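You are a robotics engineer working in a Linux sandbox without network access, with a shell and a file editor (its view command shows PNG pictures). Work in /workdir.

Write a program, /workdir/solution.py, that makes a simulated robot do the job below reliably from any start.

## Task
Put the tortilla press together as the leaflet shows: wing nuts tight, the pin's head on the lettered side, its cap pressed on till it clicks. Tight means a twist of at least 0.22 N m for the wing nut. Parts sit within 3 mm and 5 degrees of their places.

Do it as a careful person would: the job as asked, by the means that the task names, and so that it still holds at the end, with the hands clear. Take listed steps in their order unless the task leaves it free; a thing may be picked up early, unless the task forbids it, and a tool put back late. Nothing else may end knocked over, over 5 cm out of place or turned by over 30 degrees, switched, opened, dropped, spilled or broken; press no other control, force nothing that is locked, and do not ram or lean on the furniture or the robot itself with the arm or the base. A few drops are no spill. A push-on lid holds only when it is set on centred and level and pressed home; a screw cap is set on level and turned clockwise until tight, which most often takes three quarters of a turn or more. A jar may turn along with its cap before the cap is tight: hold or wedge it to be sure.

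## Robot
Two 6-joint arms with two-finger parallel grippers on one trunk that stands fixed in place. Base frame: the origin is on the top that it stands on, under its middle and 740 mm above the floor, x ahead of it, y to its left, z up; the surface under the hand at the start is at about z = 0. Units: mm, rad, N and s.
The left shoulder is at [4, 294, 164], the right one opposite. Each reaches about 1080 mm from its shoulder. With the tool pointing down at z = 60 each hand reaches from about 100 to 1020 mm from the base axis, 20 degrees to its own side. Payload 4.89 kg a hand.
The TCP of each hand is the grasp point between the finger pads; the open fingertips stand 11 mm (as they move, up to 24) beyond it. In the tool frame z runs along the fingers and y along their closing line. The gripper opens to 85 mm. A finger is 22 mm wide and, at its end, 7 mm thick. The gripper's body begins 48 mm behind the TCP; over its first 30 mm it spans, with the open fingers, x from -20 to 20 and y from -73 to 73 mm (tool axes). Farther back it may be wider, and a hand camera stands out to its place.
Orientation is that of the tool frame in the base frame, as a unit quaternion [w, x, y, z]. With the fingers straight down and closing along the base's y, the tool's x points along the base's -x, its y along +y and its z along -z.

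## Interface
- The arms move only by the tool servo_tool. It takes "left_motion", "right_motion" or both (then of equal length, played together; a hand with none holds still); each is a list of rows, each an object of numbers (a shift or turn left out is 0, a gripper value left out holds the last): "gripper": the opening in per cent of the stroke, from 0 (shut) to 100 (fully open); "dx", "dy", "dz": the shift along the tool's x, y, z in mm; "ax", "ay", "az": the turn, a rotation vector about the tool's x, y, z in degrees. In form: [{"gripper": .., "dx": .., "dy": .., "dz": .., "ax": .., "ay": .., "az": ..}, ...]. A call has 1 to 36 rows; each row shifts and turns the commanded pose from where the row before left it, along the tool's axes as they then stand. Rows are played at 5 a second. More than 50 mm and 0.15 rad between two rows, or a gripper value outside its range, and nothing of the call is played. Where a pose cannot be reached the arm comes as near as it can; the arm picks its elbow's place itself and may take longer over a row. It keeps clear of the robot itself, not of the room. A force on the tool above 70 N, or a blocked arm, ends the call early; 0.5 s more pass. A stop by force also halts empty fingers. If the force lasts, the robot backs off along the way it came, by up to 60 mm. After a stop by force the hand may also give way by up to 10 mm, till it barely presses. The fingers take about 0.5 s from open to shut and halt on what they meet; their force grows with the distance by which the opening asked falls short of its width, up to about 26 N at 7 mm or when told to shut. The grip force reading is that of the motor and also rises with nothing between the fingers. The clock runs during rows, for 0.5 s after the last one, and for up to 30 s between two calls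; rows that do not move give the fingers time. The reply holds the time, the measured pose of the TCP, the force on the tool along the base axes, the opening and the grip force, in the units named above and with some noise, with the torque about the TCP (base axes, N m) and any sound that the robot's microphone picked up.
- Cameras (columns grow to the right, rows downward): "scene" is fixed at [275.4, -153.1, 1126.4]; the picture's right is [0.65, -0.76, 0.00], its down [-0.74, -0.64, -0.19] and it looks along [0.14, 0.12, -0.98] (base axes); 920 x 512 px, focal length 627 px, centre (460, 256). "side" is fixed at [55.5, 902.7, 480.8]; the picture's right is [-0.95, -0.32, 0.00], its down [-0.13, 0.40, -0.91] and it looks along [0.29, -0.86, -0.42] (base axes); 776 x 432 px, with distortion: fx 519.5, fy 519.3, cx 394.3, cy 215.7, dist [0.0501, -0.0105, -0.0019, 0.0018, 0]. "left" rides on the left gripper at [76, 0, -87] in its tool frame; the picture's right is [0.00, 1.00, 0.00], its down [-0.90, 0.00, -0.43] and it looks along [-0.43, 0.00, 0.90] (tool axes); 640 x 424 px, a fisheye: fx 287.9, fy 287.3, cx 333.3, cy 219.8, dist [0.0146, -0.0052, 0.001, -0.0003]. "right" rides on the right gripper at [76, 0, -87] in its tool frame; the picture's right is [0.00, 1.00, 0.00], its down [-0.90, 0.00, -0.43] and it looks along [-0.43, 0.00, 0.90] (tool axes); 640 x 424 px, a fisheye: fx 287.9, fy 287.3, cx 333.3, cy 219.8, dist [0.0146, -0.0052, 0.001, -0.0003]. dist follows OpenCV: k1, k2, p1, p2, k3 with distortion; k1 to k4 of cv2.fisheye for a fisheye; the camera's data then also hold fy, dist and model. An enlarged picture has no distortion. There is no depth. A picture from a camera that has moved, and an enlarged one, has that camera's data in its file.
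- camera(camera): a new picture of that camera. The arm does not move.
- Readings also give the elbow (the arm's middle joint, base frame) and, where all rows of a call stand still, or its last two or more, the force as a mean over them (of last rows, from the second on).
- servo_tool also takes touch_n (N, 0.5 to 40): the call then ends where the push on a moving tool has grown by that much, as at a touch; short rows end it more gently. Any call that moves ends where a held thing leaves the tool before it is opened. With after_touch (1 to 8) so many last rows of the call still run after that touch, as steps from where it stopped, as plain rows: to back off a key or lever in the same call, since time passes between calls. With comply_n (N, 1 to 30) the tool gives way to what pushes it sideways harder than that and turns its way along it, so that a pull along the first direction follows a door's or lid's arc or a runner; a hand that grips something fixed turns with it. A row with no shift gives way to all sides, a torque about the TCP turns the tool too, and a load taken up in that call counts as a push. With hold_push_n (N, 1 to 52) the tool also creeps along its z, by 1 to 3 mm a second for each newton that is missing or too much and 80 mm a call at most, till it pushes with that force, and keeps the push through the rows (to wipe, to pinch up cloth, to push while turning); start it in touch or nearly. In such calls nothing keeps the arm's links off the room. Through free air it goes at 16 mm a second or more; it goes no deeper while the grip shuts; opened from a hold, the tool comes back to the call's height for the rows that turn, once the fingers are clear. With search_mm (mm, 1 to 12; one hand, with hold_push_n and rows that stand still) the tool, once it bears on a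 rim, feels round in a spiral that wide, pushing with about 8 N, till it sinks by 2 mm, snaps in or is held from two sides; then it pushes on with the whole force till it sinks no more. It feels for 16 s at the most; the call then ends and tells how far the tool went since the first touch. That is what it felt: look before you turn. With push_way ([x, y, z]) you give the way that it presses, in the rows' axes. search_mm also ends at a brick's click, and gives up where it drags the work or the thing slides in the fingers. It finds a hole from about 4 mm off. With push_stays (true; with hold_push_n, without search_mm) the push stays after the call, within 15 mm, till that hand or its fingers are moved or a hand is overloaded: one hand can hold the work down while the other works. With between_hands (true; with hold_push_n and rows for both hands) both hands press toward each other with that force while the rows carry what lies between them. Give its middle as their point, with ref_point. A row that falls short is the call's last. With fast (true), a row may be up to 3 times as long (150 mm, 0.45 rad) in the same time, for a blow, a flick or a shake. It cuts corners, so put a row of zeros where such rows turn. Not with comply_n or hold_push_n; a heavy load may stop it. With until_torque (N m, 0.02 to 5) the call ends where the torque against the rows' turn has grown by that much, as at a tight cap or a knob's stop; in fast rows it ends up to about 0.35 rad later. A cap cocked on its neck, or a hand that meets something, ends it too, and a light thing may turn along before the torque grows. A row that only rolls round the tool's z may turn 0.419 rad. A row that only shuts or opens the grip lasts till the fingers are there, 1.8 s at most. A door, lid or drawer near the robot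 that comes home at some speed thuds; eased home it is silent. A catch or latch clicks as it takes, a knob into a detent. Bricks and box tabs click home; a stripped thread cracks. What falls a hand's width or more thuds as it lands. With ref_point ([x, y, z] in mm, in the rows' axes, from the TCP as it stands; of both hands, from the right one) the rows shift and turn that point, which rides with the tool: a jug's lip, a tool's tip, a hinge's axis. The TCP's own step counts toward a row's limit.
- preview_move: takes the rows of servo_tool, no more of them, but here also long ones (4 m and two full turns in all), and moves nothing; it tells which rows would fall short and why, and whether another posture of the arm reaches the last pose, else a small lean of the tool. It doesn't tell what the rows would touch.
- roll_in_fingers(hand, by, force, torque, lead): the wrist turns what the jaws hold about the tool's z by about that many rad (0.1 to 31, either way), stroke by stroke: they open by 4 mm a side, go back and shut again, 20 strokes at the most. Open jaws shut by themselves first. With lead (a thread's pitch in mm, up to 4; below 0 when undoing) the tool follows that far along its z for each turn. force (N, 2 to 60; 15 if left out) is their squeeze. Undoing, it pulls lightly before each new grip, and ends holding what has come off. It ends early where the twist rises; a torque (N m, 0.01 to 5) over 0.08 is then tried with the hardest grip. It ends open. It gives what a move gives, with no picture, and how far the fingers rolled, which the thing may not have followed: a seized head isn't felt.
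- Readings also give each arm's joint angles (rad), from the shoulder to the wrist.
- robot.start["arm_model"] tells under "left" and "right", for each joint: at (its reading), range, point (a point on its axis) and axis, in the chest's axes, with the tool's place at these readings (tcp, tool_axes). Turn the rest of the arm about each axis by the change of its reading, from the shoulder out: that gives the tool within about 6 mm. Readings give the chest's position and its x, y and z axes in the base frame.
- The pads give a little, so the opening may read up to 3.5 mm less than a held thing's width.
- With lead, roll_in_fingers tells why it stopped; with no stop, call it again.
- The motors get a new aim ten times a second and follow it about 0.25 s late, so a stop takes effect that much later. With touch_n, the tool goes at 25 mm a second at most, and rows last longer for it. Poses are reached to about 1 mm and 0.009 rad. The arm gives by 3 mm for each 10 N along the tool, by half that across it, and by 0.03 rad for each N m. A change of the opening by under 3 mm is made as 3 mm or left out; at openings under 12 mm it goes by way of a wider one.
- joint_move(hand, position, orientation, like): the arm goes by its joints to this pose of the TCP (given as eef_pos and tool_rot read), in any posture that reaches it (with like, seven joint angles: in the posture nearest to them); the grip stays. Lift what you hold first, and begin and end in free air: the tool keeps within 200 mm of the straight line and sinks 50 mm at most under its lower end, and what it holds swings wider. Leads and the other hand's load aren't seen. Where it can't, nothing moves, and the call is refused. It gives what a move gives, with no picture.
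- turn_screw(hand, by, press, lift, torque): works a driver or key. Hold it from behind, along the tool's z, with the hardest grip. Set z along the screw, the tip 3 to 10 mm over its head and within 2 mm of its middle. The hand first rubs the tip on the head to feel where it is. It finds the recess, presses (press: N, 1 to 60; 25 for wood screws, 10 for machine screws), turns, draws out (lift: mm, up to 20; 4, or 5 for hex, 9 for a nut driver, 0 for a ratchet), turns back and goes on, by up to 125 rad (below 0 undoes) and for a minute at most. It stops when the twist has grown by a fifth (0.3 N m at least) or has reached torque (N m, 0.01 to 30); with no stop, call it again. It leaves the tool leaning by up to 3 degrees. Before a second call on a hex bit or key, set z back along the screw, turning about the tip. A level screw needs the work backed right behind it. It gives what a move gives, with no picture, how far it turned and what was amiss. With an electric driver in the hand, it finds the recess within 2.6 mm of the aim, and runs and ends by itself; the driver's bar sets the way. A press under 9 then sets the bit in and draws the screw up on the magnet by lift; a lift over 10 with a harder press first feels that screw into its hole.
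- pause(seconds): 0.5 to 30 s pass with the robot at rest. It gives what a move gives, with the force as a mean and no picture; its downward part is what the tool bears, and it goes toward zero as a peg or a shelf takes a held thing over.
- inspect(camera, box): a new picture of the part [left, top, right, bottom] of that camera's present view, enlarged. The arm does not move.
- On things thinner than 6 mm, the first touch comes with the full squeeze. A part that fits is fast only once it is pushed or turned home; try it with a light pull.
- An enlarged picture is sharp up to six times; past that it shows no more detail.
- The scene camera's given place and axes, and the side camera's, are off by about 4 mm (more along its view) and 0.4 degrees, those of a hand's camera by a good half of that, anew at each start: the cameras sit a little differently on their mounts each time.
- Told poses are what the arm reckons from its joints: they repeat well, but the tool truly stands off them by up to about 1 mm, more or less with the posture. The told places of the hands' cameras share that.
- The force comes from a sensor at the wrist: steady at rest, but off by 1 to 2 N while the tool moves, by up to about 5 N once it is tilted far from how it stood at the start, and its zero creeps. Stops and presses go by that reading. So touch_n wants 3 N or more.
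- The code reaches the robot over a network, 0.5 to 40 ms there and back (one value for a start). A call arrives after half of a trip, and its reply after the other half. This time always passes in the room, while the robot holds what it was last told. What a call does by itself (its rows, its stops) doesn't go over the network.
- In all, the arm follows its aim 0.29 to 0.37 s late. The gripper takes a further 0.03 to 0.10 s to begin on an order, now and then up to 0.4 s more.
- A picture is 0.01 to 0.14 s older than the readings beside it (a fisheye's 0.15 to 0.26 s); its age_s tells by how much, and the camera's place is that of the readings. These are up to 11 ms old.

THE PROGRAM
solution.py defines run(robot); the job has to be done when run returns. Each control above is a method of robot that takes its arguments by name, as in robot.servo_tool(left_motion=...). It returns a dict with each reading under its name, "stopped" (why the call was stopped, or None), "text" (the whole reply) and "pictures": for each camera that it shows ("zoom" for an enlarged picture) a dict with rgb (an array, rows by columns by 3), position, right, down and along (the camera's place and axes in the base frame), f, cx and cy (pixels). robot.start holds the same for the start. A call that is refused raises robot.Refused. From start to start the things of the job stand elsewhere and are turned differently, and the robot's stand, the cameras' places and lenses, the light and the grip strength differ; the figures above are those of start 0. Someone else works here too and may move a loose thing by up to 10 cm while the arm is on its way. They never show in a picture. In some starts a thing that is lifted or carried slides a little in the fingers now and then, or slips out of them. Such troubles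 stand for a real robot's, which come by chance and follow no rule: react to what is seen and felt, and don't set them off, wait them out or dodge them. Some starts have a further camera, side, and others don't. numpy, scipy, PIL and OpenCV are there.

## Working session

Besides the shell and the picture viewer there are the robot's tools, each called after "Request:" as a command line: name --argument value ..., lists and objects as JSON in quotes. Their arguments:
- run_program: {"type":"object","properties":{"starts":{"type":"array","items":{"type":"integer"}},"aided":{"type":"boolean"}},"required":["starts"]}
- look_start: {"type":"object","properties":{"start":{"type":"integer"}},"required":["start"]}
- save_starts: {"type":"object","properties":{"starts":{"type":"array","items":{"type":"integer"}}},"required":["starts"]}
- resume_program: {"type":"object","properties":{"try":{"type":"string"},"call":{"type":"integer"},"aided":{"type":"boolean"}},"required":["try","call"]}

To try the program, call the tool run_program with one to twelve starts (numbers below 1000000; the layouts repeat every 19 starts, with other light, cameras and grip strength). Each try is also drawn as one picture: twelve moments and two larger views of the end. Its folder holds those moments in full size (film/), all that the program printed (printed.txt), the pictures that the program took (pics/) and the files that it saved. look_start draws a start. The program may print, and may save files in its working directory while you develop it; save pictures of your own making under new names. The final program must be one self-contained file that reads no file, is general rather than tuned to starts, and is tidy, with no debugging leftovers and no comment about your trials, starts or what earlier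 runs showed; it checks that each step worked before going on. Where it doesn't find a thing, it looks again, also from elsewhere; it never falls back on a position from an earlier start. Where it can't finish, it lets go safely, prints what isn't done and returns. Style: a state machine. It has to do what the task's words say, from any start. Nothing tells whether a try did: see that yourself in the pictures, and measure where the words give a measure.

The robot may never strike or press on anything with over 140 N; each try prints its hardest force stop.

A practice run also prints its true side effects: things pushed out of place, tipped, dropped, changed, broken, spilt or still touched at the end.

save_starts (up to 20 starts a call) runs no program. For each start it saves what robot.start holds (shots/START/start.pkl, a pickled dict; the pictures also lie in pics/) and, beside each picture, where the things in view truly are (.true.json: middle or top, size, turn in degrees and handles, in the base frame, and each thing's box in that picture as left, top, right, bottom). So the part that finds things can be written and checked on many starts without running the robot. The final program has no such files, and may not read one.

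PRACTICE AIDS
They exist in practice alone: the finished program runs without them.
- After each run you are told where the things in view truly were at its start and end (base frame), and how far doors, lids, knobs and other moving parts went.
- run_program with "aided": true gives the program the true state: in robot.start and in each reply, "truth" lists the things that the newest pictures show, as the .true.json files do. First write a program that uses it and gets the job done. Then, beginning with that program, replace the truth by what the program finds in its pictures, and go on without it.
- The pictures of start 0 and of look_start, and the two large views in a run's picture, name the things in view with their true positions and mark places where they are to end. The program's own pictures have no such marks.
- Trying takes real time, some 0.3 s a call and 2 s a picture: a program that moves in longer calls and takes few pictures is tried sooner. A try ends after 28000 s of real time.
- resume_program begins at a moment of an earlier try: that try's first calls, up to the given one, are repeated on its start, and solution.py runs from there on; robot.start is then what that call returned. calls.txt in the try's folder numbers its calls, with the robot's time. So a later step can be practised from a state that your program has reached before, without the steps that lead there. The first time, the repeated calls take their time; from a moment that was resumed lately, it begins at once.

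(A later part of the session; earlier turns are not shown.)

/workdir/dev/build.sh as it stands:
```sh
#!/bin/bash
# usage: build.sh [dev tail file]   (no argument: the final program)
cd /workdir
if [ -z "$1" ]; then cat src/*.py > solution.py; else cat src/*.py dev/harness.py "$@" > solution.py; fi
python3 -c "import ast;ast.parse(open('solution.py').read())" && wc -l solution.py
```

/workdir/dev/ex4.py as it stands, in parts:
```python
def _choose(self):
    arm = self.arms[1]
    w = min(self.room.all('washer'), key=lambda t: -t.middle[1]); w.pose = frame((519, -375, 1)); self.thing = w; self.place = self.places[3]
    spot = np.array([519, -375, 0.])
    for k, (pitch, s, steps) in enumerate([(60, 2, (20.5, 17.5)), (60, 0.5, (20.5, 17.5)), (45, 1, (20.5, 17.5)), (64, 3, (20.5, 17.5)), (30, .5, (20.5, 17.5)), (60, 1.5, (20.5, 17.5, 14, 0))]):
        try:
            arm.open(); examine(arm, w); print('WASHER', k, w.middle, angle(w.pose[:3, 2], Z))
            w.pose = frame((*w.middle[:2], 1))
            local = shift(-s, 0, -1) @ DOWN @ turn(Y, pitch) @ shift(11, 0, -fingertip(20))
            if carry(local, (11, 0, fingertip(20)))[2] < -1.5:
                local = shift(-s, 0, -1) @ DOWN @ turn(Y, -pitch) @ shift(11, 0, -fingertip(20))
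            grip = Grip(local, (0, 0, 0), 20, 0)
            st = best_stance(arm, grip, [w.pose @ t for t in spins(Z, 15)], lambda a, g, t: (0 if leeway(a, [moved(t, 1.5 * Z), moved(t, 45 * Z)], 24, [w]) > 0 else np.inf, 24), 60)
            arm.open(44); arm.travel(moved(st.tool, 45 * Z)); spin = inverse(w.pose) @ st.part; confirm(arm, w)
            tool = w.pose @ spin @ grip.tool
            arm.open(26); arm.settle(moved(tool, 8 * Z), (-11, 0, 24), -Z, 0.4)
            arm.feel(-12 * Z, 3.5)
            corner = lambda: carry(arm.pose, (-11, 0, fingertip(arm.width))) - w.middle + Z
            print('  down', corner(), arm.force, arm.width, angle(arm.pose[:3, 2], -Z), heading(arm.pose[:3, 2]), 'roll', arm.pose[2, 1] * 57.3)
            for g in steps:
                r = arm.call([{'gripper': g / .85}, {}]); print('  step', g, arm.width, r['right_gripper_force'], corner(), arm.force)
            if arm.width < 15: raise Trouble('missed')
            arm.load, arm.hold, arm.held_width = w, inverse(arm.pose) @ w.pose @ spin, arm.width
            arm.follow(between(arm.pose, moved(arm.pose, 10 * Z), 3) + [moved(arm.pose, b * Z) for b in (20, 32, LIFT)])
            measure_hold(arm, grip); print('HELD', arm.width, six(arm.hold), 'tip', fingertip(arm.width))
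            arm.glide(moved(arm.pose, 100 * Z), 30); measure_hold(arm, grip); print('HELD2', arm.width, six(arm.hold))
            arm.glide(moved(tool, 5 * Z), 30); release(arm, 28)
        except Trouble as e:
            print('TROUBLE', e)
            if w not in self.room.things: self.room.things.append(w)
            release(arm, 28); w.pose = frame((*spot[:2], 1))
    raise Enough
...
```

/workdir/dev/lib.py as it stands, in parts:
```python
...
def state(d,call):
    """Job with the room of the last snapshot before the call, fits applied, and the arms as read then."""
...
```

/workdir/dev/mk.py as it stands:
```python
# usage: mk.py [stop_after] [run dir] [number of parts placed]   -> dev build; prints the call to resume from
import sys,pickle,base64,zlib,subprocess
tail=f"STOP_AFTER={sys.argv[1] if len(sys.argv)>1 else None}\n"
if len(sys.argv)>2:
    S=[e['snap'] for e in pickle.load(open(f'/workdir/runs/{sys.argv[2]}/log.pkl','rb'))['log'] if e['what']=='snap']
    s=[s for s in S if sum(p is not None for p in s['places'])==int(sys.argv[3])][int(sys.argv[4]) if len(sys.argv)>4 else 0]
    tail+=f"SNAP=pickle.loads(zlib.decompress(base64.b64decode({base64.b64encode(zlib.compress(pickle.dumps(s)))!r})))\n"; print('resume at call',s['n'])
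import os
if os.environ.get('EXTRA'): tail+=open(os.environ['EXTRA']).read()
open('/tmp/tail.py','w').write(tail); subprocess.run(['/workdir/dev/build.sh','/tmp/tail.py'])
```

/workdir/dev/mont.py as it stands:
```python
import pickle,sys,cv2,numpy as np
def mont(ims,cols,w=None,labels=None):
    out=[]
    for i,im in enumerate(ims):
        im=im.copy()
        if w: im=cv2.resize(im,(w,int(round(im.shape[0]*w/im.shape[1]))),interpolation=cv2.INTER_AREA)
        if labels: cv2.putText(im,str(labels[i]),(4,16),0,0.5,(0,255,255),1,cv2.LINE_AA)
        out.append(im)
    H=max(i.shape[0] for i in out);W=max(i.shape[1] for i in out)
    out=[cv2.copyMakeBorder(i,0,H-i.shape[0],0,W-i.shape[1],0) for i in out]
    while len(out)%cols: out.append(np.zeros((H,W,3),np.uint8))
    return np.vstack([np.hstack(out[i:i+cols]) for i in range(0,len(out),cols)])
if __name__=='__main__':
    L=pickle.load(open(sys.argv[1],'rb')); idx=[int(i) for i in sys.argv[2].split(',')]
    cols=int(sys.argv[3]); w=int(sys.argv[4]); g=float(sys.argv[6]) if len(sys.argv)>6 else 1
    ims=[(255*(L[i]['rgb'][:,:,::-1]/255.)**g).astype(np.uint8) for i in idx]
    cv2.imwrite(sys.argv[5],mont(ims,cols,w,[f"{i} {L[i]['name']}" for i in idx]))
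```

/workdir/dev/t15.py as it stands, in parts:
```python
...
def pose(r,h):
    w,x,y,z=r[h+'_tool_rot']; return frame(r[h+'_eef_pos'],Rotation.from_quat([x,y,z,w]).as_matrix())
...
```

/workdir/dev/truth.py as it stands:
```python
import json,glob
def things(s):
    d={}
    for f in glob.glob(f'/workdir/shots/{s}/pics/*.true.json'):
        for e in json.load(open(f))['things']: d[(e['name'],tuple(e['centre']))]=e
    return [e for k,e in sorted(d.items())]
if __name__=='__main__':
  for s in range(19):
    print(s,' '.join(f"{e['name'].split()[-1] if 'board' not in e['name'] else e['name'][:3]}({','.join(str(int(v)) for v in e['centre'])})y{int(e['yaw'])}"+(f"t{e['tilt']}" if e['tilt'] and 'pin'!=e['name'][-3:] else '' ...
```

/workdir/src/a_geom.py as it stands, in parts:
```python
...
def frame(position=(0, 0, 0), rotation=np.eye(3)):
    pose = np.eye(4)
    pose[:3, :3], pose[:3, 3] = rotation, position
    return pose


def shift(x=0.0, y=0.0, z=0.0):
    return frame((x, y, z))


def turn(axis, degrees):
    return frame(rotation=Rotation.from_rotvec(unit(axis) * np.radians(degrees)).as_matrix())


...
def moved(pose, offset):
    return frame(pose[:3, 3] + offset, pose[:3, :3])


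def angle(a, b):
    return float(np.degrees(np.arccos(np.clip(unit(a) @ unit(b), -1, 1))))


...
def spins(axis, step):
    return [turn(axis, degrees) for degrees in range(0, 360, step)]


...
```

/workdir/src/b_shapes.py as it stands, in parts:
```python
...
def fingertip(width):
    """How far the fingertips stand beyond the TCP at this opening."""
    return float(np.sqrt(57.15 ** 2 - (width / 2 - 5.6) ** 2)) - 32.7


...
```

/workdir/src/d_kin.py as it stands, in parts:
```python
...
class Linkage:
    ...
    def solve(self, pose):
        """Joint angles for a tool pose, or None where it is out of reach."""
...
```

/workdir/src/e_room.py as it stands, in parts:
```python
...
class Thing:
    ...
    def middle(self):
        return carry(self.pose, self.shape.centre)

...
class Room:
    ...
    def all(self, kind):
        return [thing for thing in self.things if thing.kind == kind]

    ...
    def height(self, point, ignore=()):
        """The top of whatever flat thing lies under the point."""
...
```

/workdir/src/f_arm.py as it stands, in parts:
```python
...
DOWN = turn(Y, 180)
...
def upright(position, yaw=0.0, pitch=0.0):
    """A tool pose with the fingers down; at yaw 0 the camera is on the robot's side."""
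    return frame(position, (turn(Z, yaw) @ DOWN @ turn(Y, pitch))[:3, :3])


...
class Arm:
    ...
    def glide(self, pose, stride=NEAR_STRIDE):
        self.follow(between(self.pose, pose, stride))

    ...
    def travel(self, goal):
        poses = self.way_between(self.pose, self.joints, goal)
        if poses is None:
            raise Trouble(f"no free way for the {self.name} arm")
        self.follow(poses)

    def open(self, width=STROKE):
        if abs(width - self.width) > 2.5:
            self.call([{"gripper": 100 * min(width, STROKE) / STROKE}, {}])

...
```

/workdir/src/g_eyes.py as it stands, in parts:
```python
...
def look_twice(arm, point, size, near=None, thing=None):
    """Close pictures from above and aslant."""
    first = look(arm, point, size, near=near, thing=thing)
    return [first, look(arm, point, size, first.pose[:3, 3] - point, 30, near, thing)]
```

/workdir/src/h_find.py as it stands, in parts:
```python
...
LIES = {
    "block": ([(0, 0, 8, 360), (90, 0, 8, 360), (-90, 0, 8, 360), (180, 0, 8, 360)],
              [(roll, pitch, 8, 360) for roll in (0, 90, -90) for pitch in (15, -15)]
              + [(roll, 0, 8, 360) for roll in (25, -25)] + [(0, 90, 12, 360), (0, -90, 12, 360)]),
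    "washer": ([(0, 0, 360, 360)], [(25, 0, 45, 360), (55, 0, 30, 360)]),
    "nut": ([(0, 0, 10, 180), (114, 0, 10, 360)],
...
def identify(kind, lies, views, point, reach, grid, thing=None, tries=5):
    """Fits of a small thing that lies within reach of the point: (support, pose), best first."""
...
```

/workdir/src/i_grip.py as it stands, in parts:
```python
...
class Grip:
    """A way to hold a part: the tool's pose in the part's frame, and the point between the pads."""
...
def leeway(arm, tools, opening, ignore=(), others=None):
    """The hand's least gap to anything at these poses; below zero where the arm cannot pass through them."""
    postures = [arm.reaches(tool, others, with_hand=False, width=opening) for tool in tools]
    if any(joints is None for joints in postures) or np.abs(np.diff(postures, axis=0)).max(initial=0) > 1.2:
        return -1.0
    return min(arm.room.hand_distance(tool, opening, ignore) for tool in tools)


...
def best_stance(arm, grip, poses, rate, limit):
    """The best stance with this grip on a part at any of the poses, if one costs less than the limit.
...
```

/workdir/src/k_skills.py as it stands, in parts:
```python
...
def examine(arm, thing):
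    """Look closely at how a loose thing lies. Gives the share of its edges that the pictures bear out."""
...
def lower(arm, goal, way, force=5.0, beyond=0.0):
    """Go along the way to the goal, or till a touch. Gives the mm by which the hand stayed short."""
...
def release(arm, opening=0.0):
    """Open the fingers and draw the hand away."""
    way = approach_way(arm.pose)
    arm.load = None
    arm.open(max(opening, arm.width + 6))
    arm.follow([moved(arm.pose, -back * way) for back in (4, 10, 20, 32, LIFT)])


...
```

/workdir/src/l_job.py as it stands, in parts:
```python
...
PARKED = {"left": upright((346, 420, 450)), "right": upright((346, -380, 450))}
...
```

```bash
cd /workdir; python3 - <<'E'
import re
s=open('dev/ex4.py').read()
s=re.sub(r"enumerate\(\[.*\]\):","enumerate([(45, 1, (20.5, 17.5)), (50, 1.5, (20.5, 17.5)), (50, 0, (20.5, 17.5)), (50, 2.5, (20.5, 17.5)), (30, .5, (20.5, 17.5)), (45, -1.5, (20.5, 17.5))]):",s)
s=s.replace("            arm.open(44); arm.travel","            if st is None: print('none'); continue\n            arm.open(44); arm.travel")
open('dev/ex4.py','w').write(s)
E
EXTRA=dev/ex4.py python3 dev/mk.py None 020_start0 0
```

```text
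2463 solution.py
resume at call 27
```

Request:
resume_program --try "020_start0" --call 62

```text
start 0: the program ran to its end; ended at 303 s after 121 calls; force stops 0; side effects: none; picture: runs/024_start0/film.png
truly, at the start (base frame, mm): press base middle [386.0, 58.0, 56.0], turned -91.0 degrees; top plate middle [398.0, 358.0, 38.0], turned -93.0 degrees; press lever middle [248.0, 334.0, 22.0], turned -89.0 degrees; lever pin middle [379.0, -308.0, 21.0], turned -86.0 degrees; bearing block middle [246.0, -227.0, 22.0], turned 107.0 degrees; washer middle [380.0, -182.0, 19.0], turned 4.0 degrees; bearing block middle [479.0, -267.0, 22.0], turned 74.0 degrees; washer middle [384.0, -242.0, 19.0], turned 4.0 degrees; pin cap middle [374.0, -402.0, 9.0], turned -112.0 degrees; wing nut middle [279.0, -132.0, 10.0], turned -170.0 degrees; wing nut middle [192.0, -144.0, 10.0], turned 58.0 degrees; press leaflet middle [628.0, 52.0, 133.0], turned -89.0 degrees; fittings board middle [364.0, -244.0, 11.0], turned -86.0 degrees
truly, at the end (base frame, mm): press base middle [386.0, 58.0, 56.0], turned -91.0 degrees; top plate middle [398.0, 358.0, 38.0], turned -93.0 degrees; press lever middle [248.0, 334.0, 22.0], turned -89.0 degrees; lever pin middle [379.0, -308.0, 21.0], turned -86.0 degrees; bearing block middle [246.0, -227.0, 22.0], turned 107.0 degrees; washer middle [519.0, -379.0, 1.0], turned -24.0 degrees; bearing block middle [479.0, -267.0, 22.0], turned 74.0 degrees; washer middle [384.0, -242.0, 19.0], turned 4.0 degrees; pin cap middle [374.0, -402.0, 9.0], turned -112.0 degrees; wing nut middle [279.0, -132.0, 10.0], turned -170.0 degrees; wing nut middle [192.0, -144.0, 10.0], turned 58.0 degrees; fittings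 board middle [364.0, -244.0, 11.0], turned -86.0 degrees; press leaflet middle [628.0, 52.0, 133.0], turned -89.0 degrees; plate board middle [387.0, 373.0, 5.0], turned -89.0 degrees
end t 303.4 calls 148
```

```bash
cd /workdir; cut -c1-150 runs/024_start0/trace.txt | grep -v "examine\|row "
```

```text
choose call 27 t=122 cpu=0 mem=101 
WASHER 0 [ 519.6  -374.98   -0.11] 1.4084362734434914
   confirm washer q=0.95 moved [ 0.2 -0.2 -0.   0.  -0.  -0. ] pics [35] 
  down [-0.71 -0.44 -0.28] [ 2.4  0.8 -1.8] 26.4 45.04204245529526 -149.9611290727621 roll 0.05638517348106943
  step 20.5 20.5 0.1 [-0.7  -0.55 -0.3 ] [ 2.93  0.57 -1.93]
  step 17.5 19.2 3.7 [-0.63 -0.47 -0.04] [ 2.81  0.81 -1.7 ]
WASHER 1 [ 518.99 -376.09   -0.13] 3.2281245168261634
   confirm washer q=0.95 moved [-0.1 -0.5 -0.   0.  -0.  -0.2] pics [51] 
  down [-1.04 -0.9  -0.33] [ 2.9  1.  -2.2] 26.4 50.28195277823238 -150.36598756273608 roll 0.14466761086218047
  step 20.5 20.5 0.3 [-1.05 -1.02 -0.34] [ 3.24  0.53 -2.39]
  step 17.5 19.2 3.7 [-1.08 -0.94 -0.17] [ 3.09  0.45 -2.47]
   measure_hold washer q=0.91 moved [-0.3 -0.5  0.   0.1 -0.6  0.1] pics [62] 
HELD 19.2 [-10.81  -0.17  22.68   0.09 129.1    0.09] tip 24.309845640906623
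   measure_hold washer q=0.93 moved [-0.1 -0.1 -0.2  0.2 -0.9  0.1] pics [64] 
HELD2 19.2 [-10.87  -0.31  22.87   0.26 128.22  -0.04]
WASHER 2 [ 518.45 -376.62    0.2 ] 1.8383905764074033
   confirm washer q=0.95 moved [ 0.2 -0.1 -0.   0.  -0.   0.1] pics [75] 
  down [-0.09 -0.32 -0.35] [ 2.7  0.4 -2.3] 26.4 49.67399610082314 -150.1641733934852 roll 0.032992098042254184
  step 20.5 20.5 0.7 [-0.1  -0.44 -0.35] [ 3.15  0.57 -2.04]
  step 17.5 18.9 3.5 [-0.54  0.44 -0.39] [ 3.13  0.39 -2.25]
   measure_hold washer q=0.92 moved [-0.1  0.2 -0.1  0.  -0.6  0. ] pics [84] 
HELD 18.9 [-10.09  -0.48  23.4    0.35 129.7    0.17] tip 24.32017186926044
   measure_hold washer q=0.94 moved [-0.1  0.  -0.2  0.2 -0.7  0.1] pics [86] 
HELD2 18.9 [-10.17  -0.48  23.55   0.56 128.99   0.  ]
WASHER 3 [ 518.96 -377.     -0.12] 1.3011808612099753
   confirm washer q=0.95 moved [ 0.2 -0.1 -0.   0.  -0.   0.2] pics [97] 
  down [-2.22 -1.1  -0.15] [ 2.3  0.9 -1.8] 26.4 50.217349822783405 -150.00128383037028 roll 0.17128896616787684
  step 20.5 20.5 0.4 [-2.31 -1.27 -0.15] [ 2.99  0.68 -2.14]
  step 17.5 18.9 2.5 [-2.25 -1.29 -0.08] [ 2.87  0.73 -2.29]
   measure_hold washer q=0.92 moved [-0.3 -0.   0.   0.  -0.7  0. ] pics [104] 
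HELD 18.9 [-11.61  -0.04  21.85   0.01 129.1    0.07] tip 24.32017186926044
   measure_hold washer q=0.94 moved [-0.   0.  -0.2  0.1 -0.8  0.1] pics [106] 
HELD2 18.9 [-11.75   0.01  22.02   0.16 128.34  -0.05]
WASHER 4 [ 519.42 -377.4    -0.31] 1.1520510640899737
   confirm washer q=0.95 moved [-0.5 -0.2 -0.   0.   0.   0. ] pics [117] 
  down [ 0.08 -0.2  -0.2 ] [ 1.9 -0.4  0.6] 26.4 29.949373813950267 164.38495820537932 roll 0.1969190193610248
  step 20.5 20.5 0.7 [-0.07 -0.26 -0.17] [ 2.03 -1.14  0.79]
  step 17.5 18.9 2.2 [-0.8   0.75 -0.42] [ 2.49 -1.11  0.45]
   measure_hold washer q=0.92 moved [-0.7  0.3  0.2 -0.1  0.2 -0.1] pics [126] 
HELD 18.9 [-10.47  -0.21  22.8    0.21 150.29   0.43] tip 24.32017186926044
   measure_hold washer q=0.93 moved [ 0.   0.2 -0.2 -0.   0.4 -0. ] pics [128] 
HELD2 18.9 [-10.6   -0.06  23.01   0.18 150.65   0.43]
WASHER 5 [ 519.07 -377.88   -0.03] 0.4784433798264982
   confirm washer q=0.95 moved [ 0.1 -0.1 -0.   0.  -0.  -0.1] pics [139] 
  down [ 1.81  0.66 -0.29] [ 2.6  0.3 -1.9] 25.7 45.155675945181784 -150.05961108365292 roll 0.041361211005101386
  step 20.5 20.8 0.0 [ 1.8   0.58 -0.29] [ 3.16  0.19 -1.63]
  step 17.5 17.7 1.4 [ 1.83  0.64 -0.17] [ 3.16  0.21 -1.33]
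   measure_hold washer q=0.79 moved [  3.3   0.   -4.9   9.1 -34.9  -4.7] pics [146] the washer does not sit in the fingers as it should
TROUBLE the washer does not sit in the fingers as it should
end t 303.4 calls 148
```

```bash
cd /workdir; sed -n 2,12p runs/024_start0/trace.txt | cut -c1-200;  python3 - <<'E'
import re
s=open('dev/ex4.py').read()
s=re.sub(r"enumerate\(\[.*\]\):","enumerate([(30, 1.5, (20.5, 17.5, 0)), (30, 1.5, (0,)), (20, 1.5, (20.5, 17.5, 0)), (12, 2, (20.5, 17.5, 0)), (30, 3, (20.5, 17.5, 0)), (40, 1.5, (20.5, 17.5, 0)), (40, 1.5, (0,)), (30, 1.5, (16,))]):",s)
open('dev/ex4.py','w').write(s)
E
EXTRA=dev/ex4.py python3 dev/mk.py None 020_start0 0
```

```text
   examine washer q=0.96 moved [   0.6    0.    -1.1    1.3   -1.7 -177.8] pics [30, 32] 
WASHER 0 [ 519.6  -374.98   -0.11] 1.4084362734434914
   confirm washer q=0.95 moved [ 0.2 -0.2 -0.   0.  -0.  -0. ] pics [35] 
   [38] row 8 (right hand): the force on the tool changed by as muc 
  down [-0.71 -0.44 -0.28] [ 2.4  0.8 -1.8] 26.4 45.04204245529526 -149.9611290727621 roll 0.05638517348106943
  step 20.5 20.5 0.1 [-0.7  -0.55 -0.3 ] [ 2.93  0.57 -1.93]
  step 17.5 19.2 3.7 [-0.63 -0.47 -0.04] [ 2.81  0.81 -1.7 ]
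   [41] row 4 (right hand): the held thing left the tool; the comma 
TROUBLE the right arm was stopped: stopped in row 4 (right hand): the held thing left the tool; the commanded pose is now the measured one
   examine washer q=0.93 moved [-0.  -1.1 -1.1  3.2 -0.6  0.5] pics [46, 48] 
WASHER 1 [ 518.99 -376.09   -0.13] 3.2281245168261634
2463 solution.py
resume at call 27
```

Request:
resume_program --try "020_start0" --call 62

```text
start 0: the program ran to its end; ended at 360 s after 161 calls; force stops 0; side effects: none; picture: runs/025_start0/film.png
truly, at the start (base frame, mm): press base middle [386.0, 58.0, 56.0], turned -91.0 degrees; top plate middle [398.0, 358.0, 38.0], turned -93.0 degrees; press lever middle [248.0, 334.0, 22.0], turned -89.0 degrees; lever pin middle [379.0, -308.0, 21.0], turned -86.0 degrees; bearing block middle [246.0, -227.0, 22.0], turned 107.0 degrees; washer middle [380.0, -182.0, 19.0], turned 4.0 degrees; bearing block middle [479.0, -267.0, 22.0], turned 74.0 degrees; washer middle [384.0, -242.0, 19.0], turned 4.0 degrees; pin cap middle [374.0, -402.0, 9.0], turned -112.0 degrees; wing nut middle [279.0, -132.0, 10.0], turned -170.0 degrees; wing nut middle [192.0, -144.0, 10.0], turned 58.0 degrees; press leaflet middle [628.0, 52.0, 133.0], turned -89.0 degrees; fittings board middle [364.0, -244.0, 11.0], turned -86.0 degrees
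truly, at the end (base frame, mm): press base middle [386.0, 58.0, 56.0], turned -91.0 degrees; top plate middle [398.0, 358.0, 38.0], turned -93.0 degrees; press lever middle [248.0, 334.0, 22.0], turned -89.0 degrees; lever pin middle [379.0, -308.0, 21.0], turned -86.0 degrees; bearing block middle [246.0, -227.0, 22.0], turned 107.0 degrees; washer middle [522.0, -362.0, 1.0], turned -32.0 degrees; bearing block middle [479.0, -267.0, 22.0], turned 74.0 degrees; washer middle [384.0, -242.0, 19.0], turned 4.0 degrees; pin cap middle [374.0, -402.0, 9.0], turned -112.0 degrees; wing nut middle [279.0, -132.0, 10.0], turned -170.0 degrees; wing nut middle [192.0, -144.0, 10.0], turned 58.0 degrees; fittings board middle [364.0, -244.0, 11.0], turned -86.0 degrees; press leaflet middle [628.0, 52.0, 133.0], turned -89.0 degrees; plate board middle [387.0, 373.0, 5.0], turned -89.0 degrees
end t 359.7 calls 188
```

```bash
cd /workdir; cut -c1-150 runs/025_start0/trace.txt | grep -v "examine\|changed by\|confirm"
```

```text
choose call 27 t=122 cpu=0 mem=100 
WASHER 0 [ 519.6  -374.98   -0.11] 1.4084362734434914
  down [-1.52  0.52 -0.3 ] [ 1.7 -0.3  0.8] 26.4 29.920460874743014 165.27957183118514 roll -0.014901501852935326
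  step 20.5 20.5 0.1 [-1.58  0.46 -0.37] [ 2.18 -0.36  1.41]
   [40] row 2 (right hand): the held thing left the tool; the comma 
  step 17.5 18.0 0.2 [-1.37  0.25  1.45] [ 2.47 -0.64  3.64]
  step 0 0.0 21.1 [-1.33  0.28  1.6 ] [ 2.59 -0.26  0.58]
TROUBLE missed
WASHER 1 [ 521.06 -373.44   -0.29] 1.4446244913538748
  down [-1.53  0.55 -0.3 ] [ 2.1 -0.7  0.5] 26.4 29.781252661088896 165.23701831267746 roll -0.22732161764132536
  step 0 0.0 15.9 [-1.1   0.27  1.19] [ 2.37 -0.98  4.37]
TROUBLE missed
WASHER 2 [ 523.62 -365.06    0.17] 1.0823877216930757
  down [-1.57  0.02 -0.46] [ 1.5 -0.1  0.6] 26.0 20.14866546020552 180.0 roll 0.0
  step 20.5 20.8 0.1 [-1.57  0.02 -0.42] [ 1.54 -0.35  0.79]
  step 17.5 18.3 4.6 [-1.6   0.02 -0.41] [ 1.5  -0.14  0.71]
  step 0 18.3 25.1 [-1.6   0.02 -0.41] [ 1.51 -0.02  0.21]
   measure_hold washer q=0.87 moved [-0.4  0.  -0.  -0.1  1.  -0. ] pics [78] 
HELD 18.3 [-11.66   0.01  22.62  -0.11 160.92   0.15] tip 24.33963534245288
   measure_hold washer q=0.91 moved [ 0.  -0.  -0.2 -0.   0.7 -0. ] pics [80] 
HELD2 18.3 [-11.73  -0.03  22.76  -0.13 161.64   0.19]
WASHER 3 [ 523.58 -364.82   -0.34] 1.4016775539168167
  down [-2.25 -0.11 -0.3 ] [0.9 0.3 0.8] 26.4 12.05286653293329 178.36342295838327 roll 0.34171911945249983
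  step 20.5 20.5 0.2 [-2.32 -0.21 -0.31] [ 0.87 -0.19  1.17]
  step 17.5 18.3 2.0 [-2.34 -0.11 -0.28] [0.84 0.15 1.14]
  step 0 18.3 22.9 [-2.34 -0.11 -0.28] [0.92 0.19 0.84]
   measure_hold washer q=0.90 moved [ 0.1 -0.1 -0.1 -0.   0.5 -0. ] pics [101] 
HELD 18.3 [-13.16   0.04  22.66   0.3  168.5    0.6 ] tip 24.33963534245288
   measure_hold washer q=0.90 moved [ 0.  -0.  -0.1  0.   0.4  0. ] pics [103] 
HELD2 18.3 [-13.22  -0.01  22.74   0.32 168.9    0.6 ]
WASHER 4 [ 524.11 -365.66    0.21] 2.530601362917082
  down [-2.61 -0.37 -0.1 ] [1.6 0.1 0.7] 26.4 29.90785007173191 -179.37791893547768 roll -0.13274224217866173
  step 20.5 20.5 0.7 [-2.67 -0.32 -0.18] [2.09 0.07 0.43]
  step 17.5 18.3 4.2 [-2.71 -0.32 -0.05] [1.99 0.18 0.17]
  step 0 18.3 23.7 [-2.71 -0.32 -0.05] [ 1.93  0.02 -0.27]
   measure_hold washer q=0.92 moved [ 0.1 -0.2 -0.2  0.1  0.1  0. ] pics [124] 
HELD 18.3 [-13.     0.11  22.19  -0.37 150.18  -0.22] tip 24.33963534245288
   measure_hold washer q=0.94 moved [-0.  -0.1 -0.2 -0.   0.5 -0. ] pics [126] 
HELD2 18.3 [-13.08  -0.01  22.4   -0.41 150.72  -0.19]
WASHER 5 [ 523.67 -364.34   -0.45] 0.8388039879822807
  down [-0.63  0.58 -0.4 ] [ 2.7 -0.5  0.2] 26.0 39.979767732758276 164.92045141219532 roll 0.027828347984759163
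  step 20.5 20.8 0.0 [-0.71  0.63 -0.41] [ 2.46 -0.93  0.24]
   [147] row 2 (right hand): the held thing left the tool; the comma 
  step 17.5 18.9 2.8 [-0.41  0.84 -0.55] [ 2.36 -0.44  1.69]
   [148] row 2 (right hand): the held thing left the tool; the comma 
  step 0 0.0 19.9 [0.17 0.38 1.16] [ 2.83 -0.86  3.45]
TROUBLE missed
WASHER 6 [ 523.33 -361.92   -0.04] 0.734743570753555
  down [-0.65  0.67 -0.29] [2.5 0.  0.7] 26.4 39.87811275621464 164.95877243852678 roll 0.0806963952961502
  step 0 18.3 25.5 [-0.81  0.58 -0.19] [ 2.59 -0.45  1.1 ]
   measure_hold washer q=0.92 moved [-0.1  0.2 -0.3 -0.  -0.2 -0. ] pics [164] 
HELD 18.3 [-11.07  -0.18  23.06  -0.15 139.9   -0.06] tip 24.33963534245288
   measure_hold washer q=0.92 moved [ 0.   0.1 -0.3  0.  -0.2  0. ] pics [166] 
HELD2 18.3 [-11.29  -0.1   23.28  -0.14 139.66  -0.08]
WASHER 7 [ 522.3  -362.12    0.35] 2.34022481564766
  down [-1.03  0.29 -0.49] [ 1.6 -0.3  1.1] 26.4 30.059273702148616 164.8696324750087 roll 0.1903863800386647
  step 16 18.3 6.0 [-1.57  1.02 -0.14] [ 1.67 -0.66  0.84]
   measure_hold washer q=0.92 moved [-1.1  0.4  0.4 -0.1  0.1 -0.2] pics [183] 
HELD 18.3 [-10.86  -0.2   22.66  -0.43 150.17   0.31] tip 24.33963534245288
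   measure_hold washer q=0.93 moved [-0.1  0.1 -0.2  0.   0.4 -0. ] pics [185] 
HELD2 18.3 [-10.89  -0.14  22.84  -0.46 150.55   0.3 ]
end t 359.7 calls 188
```

```bash
cd /workdir; python3 - <<'E'
import re
s=open('dev/ex4.py').read()
s=re.sub(r"enumerate\(\[.*\]\):","enumerate([(p, s, st) for p, s in ((0.1, 2.3), (12, 2.3), (15, 3.2), (20, 2.5)) for st in ((20.5, 17.5, 0), (16, 0), (0,), (20.5, 17.5, 0))]):",s)
s=s.replace("[w.pose @ t for t in spins(Z, 15)]","[w.pose @ turn(Z, 7 * k) @ t for t in spins(Z, 60)]")
s=s.replace("arm.glide(moved(arm.pose, 100 * Z), 30);","arm.glide(moved(arm.pose, 150 * Z), 45);")
s=s.replace("print('WASHER', k, w.middle, angle(w.pose[:3, 2], Z))","print('WASHER', k, pitch, s, steps)")
s=s.replace("release(arm, 28); w.pose = frame((*spot[:2], 1))","release(arm, 28); w.pose = frame((*tool[:2, 3], 1)) if 0 else frame((*lay[:2], 1))").replace("            tool = w.pose @ spin","            lay = w.middle; tool = w.pose @ spin")
open('dev/ex4.py','w').write(s)
E
EXTRA=dev/ex4.py python3 dev/mk.py None 020_start0 0
```

```text
2463 solution.py
resume at call 27
```

Request:
resume_program --try "020_start0" --call 62

```text
start 0: the program ran to its end; ended at 390 s after 197 calls; force stops 0; side effects: none; picture: runs/026_start0/film.png
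truly, at the start (base frame, mm): press base middle [386.0, 58.0, 56.0], turned -91.0 degrees; top plate middle [398.0, 358.0, 38.0], turned -93.0 degrees; press lever middle [248.0, 334.0, 22.0], turned -89.0 degrees; lever pin middle [379.0, -308.0, 21.0], turned -86.0 degrees; bearing block middle [246.0, -227.0, 22.0], turned 107.0 degrees; washer middle [380.0, -182.0, 19.0], turned 4.0 degrees; bearing block middle [479.0, -267.0, 22.0], turned 74.0 degrees; washer middle [384.0, -242.0, 19.0], turned 4.0 degrees; pin cap middle [374.0, -402.0, 9.0], turned -112.0 degrees; wing nut middle [279.0, -132.0, 10.0], turned -170.0 degrees; wing nut middle [192.0, -144.0, 10.0], turned 58.0 degrees; press leaflet middle [628.0, 52.0, 133.0], turned -89.0 degrees; fittings board middle [364.0, -244.0, 11.0], turned -86.0 degrees
truly, at the end (base frame, mm): press base middle [386.0, 58.0, 56.0], turned -91.0 degrees; top plate middle [398.0, 358.0, 38.0], turned -93.0 degrees; press lever middle [248.0, 334.0, 22.0], turned -89.0 degrees; lever pin middle [379.0, -308.0, 21.0], turned -86.0 degrees; bearing block middle [246.0, -227.0, 22.0], turned 107.0 degrees; washer middle [550.0, -400.0, 1.0], turned 41.0 degrees; bearing block middle [479.0, -267.0, 22.0], turned 74.0 degrees; washer middle [384.0, -242.0, 19.0], turned 4.0 degrees; pin cap middle [374.0, -402.0, 9.0], turned -112.0 degrees; wing nut middle [279.0, -132.0, 10.0], turned -170.0 degrees; wing nut middle [192.0, -144.0, 10.0], turned 58.0 degrees; fittings board middle [364.0, -244.0, 11.0], turned -86.0 degrees; press leaflet middle [628.0, 52.0, 133.0], turned -89.0 degrees; plate board middle [387.0, 373.0, 5.0], turned -89.0 degrees
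end t 390.1 calls 224
```

```bash
cd /workdir; cat runs/026_start0/trace.txt | grep  "WASHER\|down\|HELD2\|TROUBLE\|step 0" | sed -E 's/(down \[[^]]*\]).* ([-0-9]+)\.[0-9]* roll.*/\1 \2/; s/tip.*//; s/(step 0 [0-9.]+).*/\1/' | tr '\n' ' ' | sed 's/WASHER/\n/g; s/  */ /g' | cut -c1-170
```

```text
 0 0.1 2.3 (20.5, 17.5, 0) down [-1.97 -0.02 -0.34] 0 step 0 0.0 TROUBLE missed 
 1 0.1 2.3 (16, 0) down [-2.31 -0.07 -0.31] -176 step 0 4.0 TROUBLE missed 
 2 0.1 2.3 (0,) down [-2.17 -0.7 -0.62] 160 step 0 0.0 TROUBLE missed 
 3 0.1 2.3 (20.5, 17.5, 0) down [-1.81 -0.6 -0.52] 145 step 0 0.0 TROUBLE missed 
 4 12 2.3 (20.5, 17.5, 0) down [-2.12 1.27 -0.46] 147 step 0 0.0 TROUBLE missed 
 5 12 2.3 (16, 0) TROUBLE the washer is no longer where it was seen 
 6 12 2.3 (0,) TROUBLE the washer is no longer where it was seen 
 7 12 2.3 (20.5, 17.5, 0) TROUBLE the washer is no longer where it was seen 
 8 15 3.2 (20.5, 17.5, 0) TROUBLE the washer is no longer where it was seen 
 9 15 3.2 (16, 0) TROUBLE the washer is no longer where it was seen 
 10 15 3.2 (0,) TROUBLE the washer is no longer where it was seen 
 11 15 3.2 (20.5, 17.5, 0) TROUBLE the washer is no longer where it was seen 
 12 20 2.5 (20.5, 17.5, 0) TROUBLE the washer is no longer where it was seen 
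 13 20 2.5 (16, 0) TROUBLE the washer is no longer where it was seen 
 14 20 2.5 (0,) TROUBLE the washer is no longer where it was seen 
 15 20 2.5 (20.5, 17.5, 0) TROUBLE the washer is no longer where it was seen 
```

```bash
cd /workdir; python3 - <<'E'
import re
s=open('dev/ex4.py').read()
s=re.sub(r"enumerate\(\[.*\]\):","enumerate([(p, s, (20.5, 17.5, 0)) for _ in range(3) for p, s in ((45, 2.6), (35, 2.6), (25, 2.2), (45, 1.6), (35, 1.6), (25, 1.0))]):",s)
s=s.replace("arm.open(); examine(arm, w);","""arm.open()
            if examine(arm, w) < .75:
                views = look_twice(arm, w.middle, 150, thing=w); w.pose = identify('washer', LIES['washer'][0], views, w.middle, (55, 55, 0), 1.6, w)[0][1]; examine(arm, w)
           """)
s=s.replace("arm.glide(moved(tool, 5 * Z), 30)","arm.glide(moved(tool, 5 * Z + (spot - lay) * (1, 1, 0)), 30)")
s=s.replace("release(arm, 28)\n        except","release(arm, 28); w.pose = frame((*spot[:2], 1))\n        except")
open('dev/ex4.py','w').write(s)
E
EXTRA=dev/ex4.py python3 dev/mk.py None 020_start0 0
cat > dev/w.sh <<'E'
cat /workdir/runs/$1/trace.txt | grep  "WASHER\|down\|HELD2\|TROUBLE\|step 0\|none" | sed -E 's/(down \[[^]]*\]).* ([-0-9]+)\.[0-9]* roll.*/\1 \2/; s/tip.*//; s/(step 0 [0-9.]+).*/\1/' | tr '\n' ' ' | sed 's/WASHER/\n/g; s/  */ /g' | cut -c1-170
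E
```

```text
2466 solution.py
resume at call 27
```

Request:
resume_program --try "020_start0" --call 62

```text
start 0: the program ran to its end; ended at 463 s after 277 calls; force stops 0; side effects: none; picture: runs/027_start0/film.png
truly, at the start (base frame, mm): press base middle [386.0, 58.0, 56.0], turned -91.0 degrees; top plate middle [398.0, 358.0, 38.0], turned -93.0 degrees; press lever middle [248.0, 334.0, 22.0], turned -89.0 degrees; lever pin middle [379.0, -308.0, 21.0], turned -86.0 degrees; bearing block middle [246.0, -227.0, 22.0], turned 107.0 degrees; washer middle [380.0, -182.0, 19.0], turned 4.0 degrees; bearing block middle [479.0, -267.0, 22.0], turned 74.0 degrees; washer middle [384.0, -242.0, 19.0], turned 4.0 degrees; pin cap middle [374.0, -402.0, 9.0], turned -112.0 degrees; wing nut middle [279.0, -132.0, 10.0], turned -170.0 degrees; wing nut middle [192.0, -144.0, 10.0], turned 58.0 degrees; press leaflet middle [628.0, 52.0, 133.0], turned -89.0 degrees; fittings board middle [364.0, -244.0, 11.0], turned -86.0 degrees
truly, at the end (base frame, mm): press base middle [386.0, 58.0, 56.0], turned -91.0 degrees; top plate middle [398.0, 358.0, 38.0], turned -93.0 degrees; press lever middle [248.0, 334.0, 22.0], turned -89.0 degrees; lever pin middle [379.0, -308.0, 21.0], turned -86.0 degrees; bearing block middle [246.0, -227.0, 22.0], turned 107.0 degrees; washer middle [685.0, -161.0, 3.0], turned 133.0 degrees; bearing block middle [479.0, -267.0, 22.0], turned 74.0 degrees; washer middle [384.0, -242.0, 19.0], turned 4.0 degrees; pin cap middle [374.0, -402.0, 9.0], turned -112.0 degrees; wing nut middle [279.0, -132.0, 10.0], turned -170.0 degrees; wing nut middle [192.0, -144.0, 10.0], turned 58.0 degrees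; fittings board middle [364.0, -244.0, 11.0], turned -86.0 degrees; press leaflet middle [628.0, 52.0, 133.0], turned -89.0 degrees; plate board middle [387.0, 373.0, 5.0], turned -89.0 degrees
end t 463.2 calls 304
```

```bash
cd /workdir; bash dev/w.sh 027_start0
```

```text
 0 45 2.6 (20.5, 17.5, 0) down [ 1.18 -2.02 -0.31] -59 step 0 0.0 TROUBLE missed 
 1 35 2.6 (20.5, 17.5, 0) down [-2.29 -0.19 -0.32] -173 step 0 18.3 TROUBLE the washer slipped out of the fingers 
 2 25 2.2 (20.5, 17.5, 0) none 
 3 45 1.6 (20.5, 17.5, 0) TROUBLE the washer is no longer where it was seen 
 4 35 1.6 (20.5, 17.5, 0) none 
 5 25 1.0 (20.5, 17.5, 0) TROUBLE the washer is no longer where it was seen 
 6 45 2.6 (20.5, 17.5, 0) TROUBLE the washer is no longer where it was seen 
 7 35 2.6 (20.5, 17.5, 0) none 
 8 25 2.2 (20.5, 17.5, 0) TROUBLE the washer is no longer where it was seen 
 9 45 1.6 (20.5, 17.5, 0) TROUBLE the washer is no longer where it was seen 
 10 35 1.6 (20.5, 17.5, 0) none 
 11 25 1.0 (20.5, 17.5, 0) TROUBLE the washer is no longer where it was seen 
 12 45 2.6 (20.5, 17.5, 0) none 
 13 35 2.6 (20.5, 17.5, 0) TROUBLE the washer is no longer where it was seen 
 14 25 2.2 (20.5, 17.5, 0) none 
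 15 45 1.6 (20.5, 17.5, 0) none 
 16 35 1.6 (20.5, 17.5, 0) TROUBLE the washer is no longer where it was seen 
 17 25 1.0 (20.5, 17.5, 0) none 
```

```bash
cd /workdir; python3 - <<'E'
import re
s=open('dev/ex4.py').read()
s=re.sub(r"enumerate\(\[.*\]\):","enumerate([(p, s, (20.5, 16.8)) for _ in range(4) for p, s in ((45, 1.6), (30, 1.6), (45, .6), (30, .6), (20, 1.2))]):",s)
s=s.replace("[w.pose @ turn(Z, 7 * k) @ t for t in spins(Z, 60)]","[w.pose @ turn(Z, 7 * k) @ t for t in spins(Z, 30)]")
open('dev/ex4.py','w').write(s)
E
EXTRA=dev/ex4.py python3 dev/mk.py None 020_start0 0
```

```text
2466 solution.py
resume at call 27
```

Request:
resume_program --try "020_start0" --call 62

```text
start 0: the program ran to its end; ended at 531 s after 321 calls; force stops 0; side effects: none; picture: runs/028_start0/film.png
truly, at the start (base frame, mm): press base middle [386.0, 58.0, 56.0], turned -91.0 degrees; top plate middle [398.0, 358.0, 38.0], turned -93.0 degrees; press lever middle [248.0, 334.0, 22.0], turned -89.0 degrees; lever pin middle [379.0, -308.0, 21.0], turned -86.0 degrees; bearing block middle [246.0, -227.0, 22.0], turned 107.0 degrees; washer middle [380.0, -182.0, 19.0], turned 4.0 degrees; bearing block middle [479.0, -267.0, 22.0], turned 74.0 degrees; washer middle [384.0, -242.0, 19.0], turned 4.0 degrees; pin cap middle [374.0, -402.0, 9.0], turned -112.0 degrees; wing nut middle [279.0, -132.0, 10.0], turned -170.0 degrees; wing nut middle [192.0, -144.0, 10.0], turned 58.0 degrees; press leaflet middle [628.0, 52.0, 133.0], turned -89.0 degrees; fittings board middle [364.0, -244.0, 11.0], turned -86.0 degrees
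truly, at the end (base frame, mm): press base middle [386.0, 58.0, 56.0], turned -91.0 degrees; top plate middle [398.0, 358.0, 38.0], turned -93.0 degrees; press lever middle [248.0, 334.0, 22.0], turned -89.0 degrees; lever pin middle [379.0, -308.0, 21.0], turned -86.0 degrees; bearing block middle [246.0, -227.0, 22.0], turned 107.0 degrees; washer middle [445.0, -420.0, 1.0], turned -26.0 degrees; bearing block middle [479.0, -267.0, 22.0], turned 74.0 degrees; washer middle [384.0, -242.0, 19.0], turned 4.0 degrees; pin cap middle [374.0, -402.0, 9.0], turned -112.0 degrees; wing nut middle [279.0, -132.0, 10.0], turned -170.0 degrees; wing nut middle [192.0, -144.0, 10.0], turned 58.0 degrees; fittings board middle [364.0, -244.0, 11.0], turned -86.0 degrees; press leaflet middle [628.0, 52.0, 133.0], turned -89.0 degrees; plate board middle [387.0, 373.0, 5.0], turned -89.0 degrees
end t 530.6 calls 348
```

```bash
cd /workdir; bash dev/w.sh 028_start0
```

```text
 0 45 1.6 (20.5, 16.8) down [-1.15 -0.59 -0.13] -150 TROUBLE the right arm was stopped: stopped in row 4 (right hand): the held thing left the tool; the commanded pose is
 1 30 1.6 (20.5, 16.8) down [-1.65 1.11 -0.39] 156 TROUBLE the right arm was stopped: stopped in row 4 (right hand): the held thing left the tool; the commanded pose is n
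 2 45 0.6 (20.5, 16.8) down [-0.25 -0.44 -0.21] -136 HELD2 18.3 [-10.31 -0.19 23.49 0.09 134.48 -0.03] 
 3 30 0.6 (20.5, 16.8) down [-0.31 0.14 -0.33] 171 TROUBLE the right arm was stopped: stopped in row 10 (right hand): the held thing left the tool; the commanded pose is 
 4 20 1.2 (20.5, 16.8) down [-0.69 -0.31 -0.26] 177 HELD2 18.3 [-14.54 -0.18 27.11 -2.44 150.29 10.13] 
 5 45 1.6 (20.5, 16.8) down [-1.05 -0.57 -0.13] -145 HELD2 18.3 [-11.23 -0.22 22.99 0.21 134.79 0.06] 
 6 30 1.6 (20.5, 16.8) down [-1.48 0.21 -0.6 ] 162 HELD2 18.3 [-11.07 -0.05 22.75 -0.14 150.73 -0.32] TROUBLE the right arm was stopped: stopped in row 3 (right hand): th
 7 45 0.6 (20.5, 16.8) none 
 8 30 0.6 (20.5, 16.8) TROUBLE the washer is no longer where it was seen 
 9 20 1.2 (20.5, 16.8) none 
 10 45 1.6 (20.5, 16.8) none 
 11 30 1.6 (20.5, 16.8) TROUBLE the washer is no longer where it was seen 
 12 45 0.6 (20.5, 16.8) none 
 13 30 0.6 (20.5, 16.8) TROUBLE the washer is no longer where it was seen 
 14 20 1.2 (20.5, 16.8) none 
 15 45 1.6 (20.5, 16.8) TROUBLE the washer is no longer where it was seen 
 16 30 1.6 (20.5, 16.8) none 
 17 45 0.6 (20.5, 16.8) TROUBLE the washer is no longer where it was seen 
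 18 30 0.6 (20.5, 16.8) none 
 19 20 1.2 (20.5, 16.8) none 
```

```bash
cd /workdir/dev; python3 - <<'E'
from lib import *
job=state('020_start0',62); 
for a in job.arms:
    a.joints=a.linkage.solve(PARKED[a.name]); a.pose=PARKED[a.name]
w = min(job.room.all('washer'), key=lambda t: -t.middle[1])
job.room.things=[t for t in job.room.things if t.kind not in('block',)]
for y in range(-450,1,50):
  row=''
  for x in range(200,601,50):
    h=job.room.height((x,y)); w.pose=frame((x,y,h+1)); best=0
    for pitch in (62,55,45,30):
        local = shift(-1.5, 0, -1) @ DOWN @ turn(Y, pitch) @ shift(11, 0, -fingertip(20))
        if any(best_stance(arm,Grip(local,(0,0,0),20,0),[w.pose@t for t in spins(Z,15)],lambda a, g, t: (0 if leeway(a, [moved(t, 1.5 * Z), moved(t, 45 * Z)], 24, [w]) > 0 else np.inf, 24), 60) for arm in job.arms[::-1]):
            best=pitch;break
    row+=f'{best:3d}{"*" if h else " "}'
  print(y,row)
E
```

```text
-450  62  62  62  62  55  62  62  55  45 
-400  62  62  62  30  55  62  62  62  55 
-350  62   0  62* 55* 55*  0  55  62  62 
-300  62  62* 62*  0*  0* 62* 55  62  55 
-250  62  62* 62* 62* 62* 62* 55  55  62 
-200  62  62* 62* 62* 62* 62* 55  62  62 
-150   0  62* 62* 62* 62* 62* 62   0   0 
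-100  62  62   0   0   0   0  30   0   0 
-50  62  55  62* 62* 62* 62* 30   0   0 
0  62  55  62* 62* 62* 62* 45   0   0 
```

```bash
cd /workdir; python3 - <<'E'
import re
s=open('dev/ex4.py').read()
s=re.sub(r"enumerate\(\[.*\]\):","enumerate([(p, s, st) for st in ((20.5, 16.8), (20.5, 16.8), (20.5, 16.8, 0)) for p, s in ((62, 1), (62, 2), (62, 3), (62, 0))]):",s)
s=s.replace("    spot = np.array([519, -375, 0.])\n","""    local = shift(-2, 0, -1) @ DOWN @ turn(Y, 62) @ shift(11, 0, -fingertip(20))
    ok = lambda p: sum(leeway(arm, [moved(shift(*p, 1) @ t @ local, 1.5 * Z), moved(shift(*p, 1) @ t @ local, 45 * Z)], 24, [w]) > 0 for t in spins(Z, 15))
    spot = np.array([*max([(x, y) for x in range(200, 600, 40) for y in (-440, -410)], key=ok), 0.]); print(spot, ok(spot[:2]))
    arm.travel(upright(spot + 60 * Z)); lower(arm, upright(spot + 23 * Z), -Z, 3.5, 2); release(arm, 28); w.pose = frame(spot + Z)
""")
s=s.replace("spins(Z, 30)]","spins(Z, 15)]")
open('dev/ex4.py','w').write(s)
E
EXTRA=dev/ex4.py python3 dev/mk.py None 020_start0 0
```

```text
2469 solution.py
resume at call 27
```

Request:
resume_program --try "020_start0" --call 56

```text
start 0: the program ran to its end; ended at 118 s after 1 calls; force stops 0; side effects: press washer is still touched; picture: runs/029_start0/film.png
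truly, at the start (base frame, mm): press base middle [386.0, 58.0, 56.0], turned -91.0 degrees; top plate middle [398.0, 358.0, 38.0], turned -93.0 degrees; press lever middle [248.0, 334.0, 22.0], turned -89.0 degrees; lever pin middle [379.0, -308.0, 21.0], turned -86.0 degrees; bearing block middle [246.0, -227.0, 22.0], turned 107.0 degrees; washer middle [380.0, -182.0, 19.0], turned 4.0 degrees; bearing block middle [479.0, -267.0, 22.0], turned 74.0 degrees; washer middle [384.0, -242.0, 19.0], turned 4.0 degrees; pin cap middle [374.0, -402.0, 9.0], turned -112.0 degrees; wing nut middle [279.0, -132.0, 10.0], turned -170.0 degrees; wing nut middle [192.0, -144.0, 10.0], turned 58.0 degrees; press leaflet middle [628.0, 52.0, 133.0], turned -89.0 degrees; fittings board middle [364.0, -244.0, 11.0], turned -86.0 degrees
truly, at the end (base frame, mm): press base middle [386.0, 58.0, 56.0], turned -91.0 degrees; top plate middle [398.0, 358.0, 38.0], turned -93.0 degrees; press lever middle [248.0, 334.0, 22.0], turned -89.0 degrees; lever pin middle [379.0, -308.0, 21.0], turned -86.0 degrees; bearing block middle [246.0, -227.0, 22.0], turned 107.0 degrees; washer middle [346.0, -380.0, 430.0], turned -15.0 degrees; bearing block middle [479.0, -267.0, 22.0], turned 74.0 degrees; washer middle [384.0, -242.0, 19.0], turned 4.0 degrees; pin cap middle [374.0, -402.0, 9.0], turned -112.0 degrees; wing nut middle [279.0, -132.0, 10.0], turned -170.0 degrees; wing nut middle [192.0, -144.0, 10.0], turned 58.0 degrees; plate board middle [387.0, 373.0, 5.0], turned -89.0 degrees
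setback: no free way for the right arm
setback: no free way for the right arm
setback: no free way for the right arm
setback: no free way for the right arm
setback: no free way for the right arm
setback: no free way for the right arm
not done: the top plate
not done: the bearing block on the plain side
not done: the bearing block on the lettered side
not done: the washer on the plain side
not done: the washer on the lettered side
not done: the wing nut on the plain side
not done: the wing nut on the lettered side
not done: the lever
not done: the lever pin
not done: the pin cap
end t 117.9 calls 28
```

```bash
cd /workdir; bash dev/w.sh 029_start0; grep "step 16\|HELD" runs/029_start0/trace.txt | cut -c1-70
```

```text
(no output)
```

```bash
cd /workdir; head -5 runs/029_start0/trace.txt; python3 - <<'E'
import re
s=open('dev/ex4.py').read()
s=s.replace("range(200, 600, 40)","range(320, 600, 40)")
open('dev/ex4.py','w').write(s)
E
EXTRA=dev/ex4.py python3 dev/mk.py None 020_start0 0
```

```text
choose call 27 t=111 cpu=1 mem=101 
[ 200. -410.    0.] 4
setback: no free way for the right arm
recover call 27 t=111 cpu=1 mem=101 
choose call 27 t=111 cpu=1 mem=101 
2469 solution.py
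resume at call 27
```

Request:
resume_program --try "020_start0" --call 56

```text
start 0: the program ran to its end; ended at 117 s after 1 calls; force stops 0; side effects: press washer is still touched; picture: runs/030_start0/film.png
truly, at the start (base frame, mm): press base middle [386.0, 58.0, 56.0], turned -91.0 degrees; top plate middle [398.0, 358.0, 38.0], turned -93.0 degrees; press lever middle [248.0, 334.0, 22.0], turned -89.0 degrees; lever pin middle [379.0, -308.0, 21.0], turned -86.0 degrees; bearing block middle [246.0, -227.0, 22.0], turned 107.0 degrees; washer middle [380.0, -182.0, 19.0], turned 4.0 degrees; bearing block middle [479.0, -267.0, 22.0], turned 74.0 degrees; washer middle [384.0, -242.0, 19.0], turned 4.0 degrees; pin cap middle [374.0, -402.0, 9.0], turned -112.0 degrees; wing nut middle [279.0, -132.0, 10.0], turned -170.0 degrees; wing nut middle [192.0, -144.0, 10.0], turned 58.0 degrees; press leaflet middle [628.0, 52.0, 133.0], turned -89.0 degrees; fittings board middle [364.0, -244.0, 11.0], turned -86.0 degrees
truly, at the end (base frame, mm): press base middle [386.0, 58.0, 56.0], turned -91.0 degrees; top plate middle [398.0, 358.0, 38.0], turned -93.0 degrees; press lever middle [248.0, 334.0, 22.0], turned -89.0 degrees; lever pin middle [379.0, -308.0, 21.0], turned -86.0 degrees; bearing block middle [246.0, -227.0, 22.0], turned 107.0 degrees; washer middle [346.0, -380.0, 430.0], turned -15.0 degrees; bearing block middle [479.0, -267.0, 22.0], turned 74.0 degrees; washer middle [384.0, -242.0, 19.0], turned 4.0 degrees; pin cap middle [374.0, -402.0, 9.0], turned -112.0 degrees; wing nut middle [279.0, -132.0, 10.0], turned -170.0 degrees; wing nut middle [192.0, -144.0, 10.0], turned 58.0 degrees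; plate board middle [387.0, 373.0, 5.0], turned -89.0 degrees
setback: no free way for the right arm
setback: no free way for the right arm
setback: no free way for the right arm
setback: no free way for the right arm
setback: no free way for the right arm
setback: no free way for the right arm
not done: the top plate
not done: the bearing block on the plain side
not done: the bearing block on the lettered side
not done: the washer on the plain side
not done: the washer on the lettered side
not done: the wing nut on the plain side
not done: the wing nut on the lettered side
not done: the lever
not done: the lever pin
not done: the pin cap
end t 117.2 calls 28
```

```bash
cd /workdir; head -2 runs/030_start0/trace.txt; bash dev/w.sh 030_start0; grep "step 16\|HELD" runs/030_start0/trace.txt | cut -c1-70
```

```text
choose call 27 t=111 cpu=1 mem=101 
[ 320. -440.    0.] 3
```

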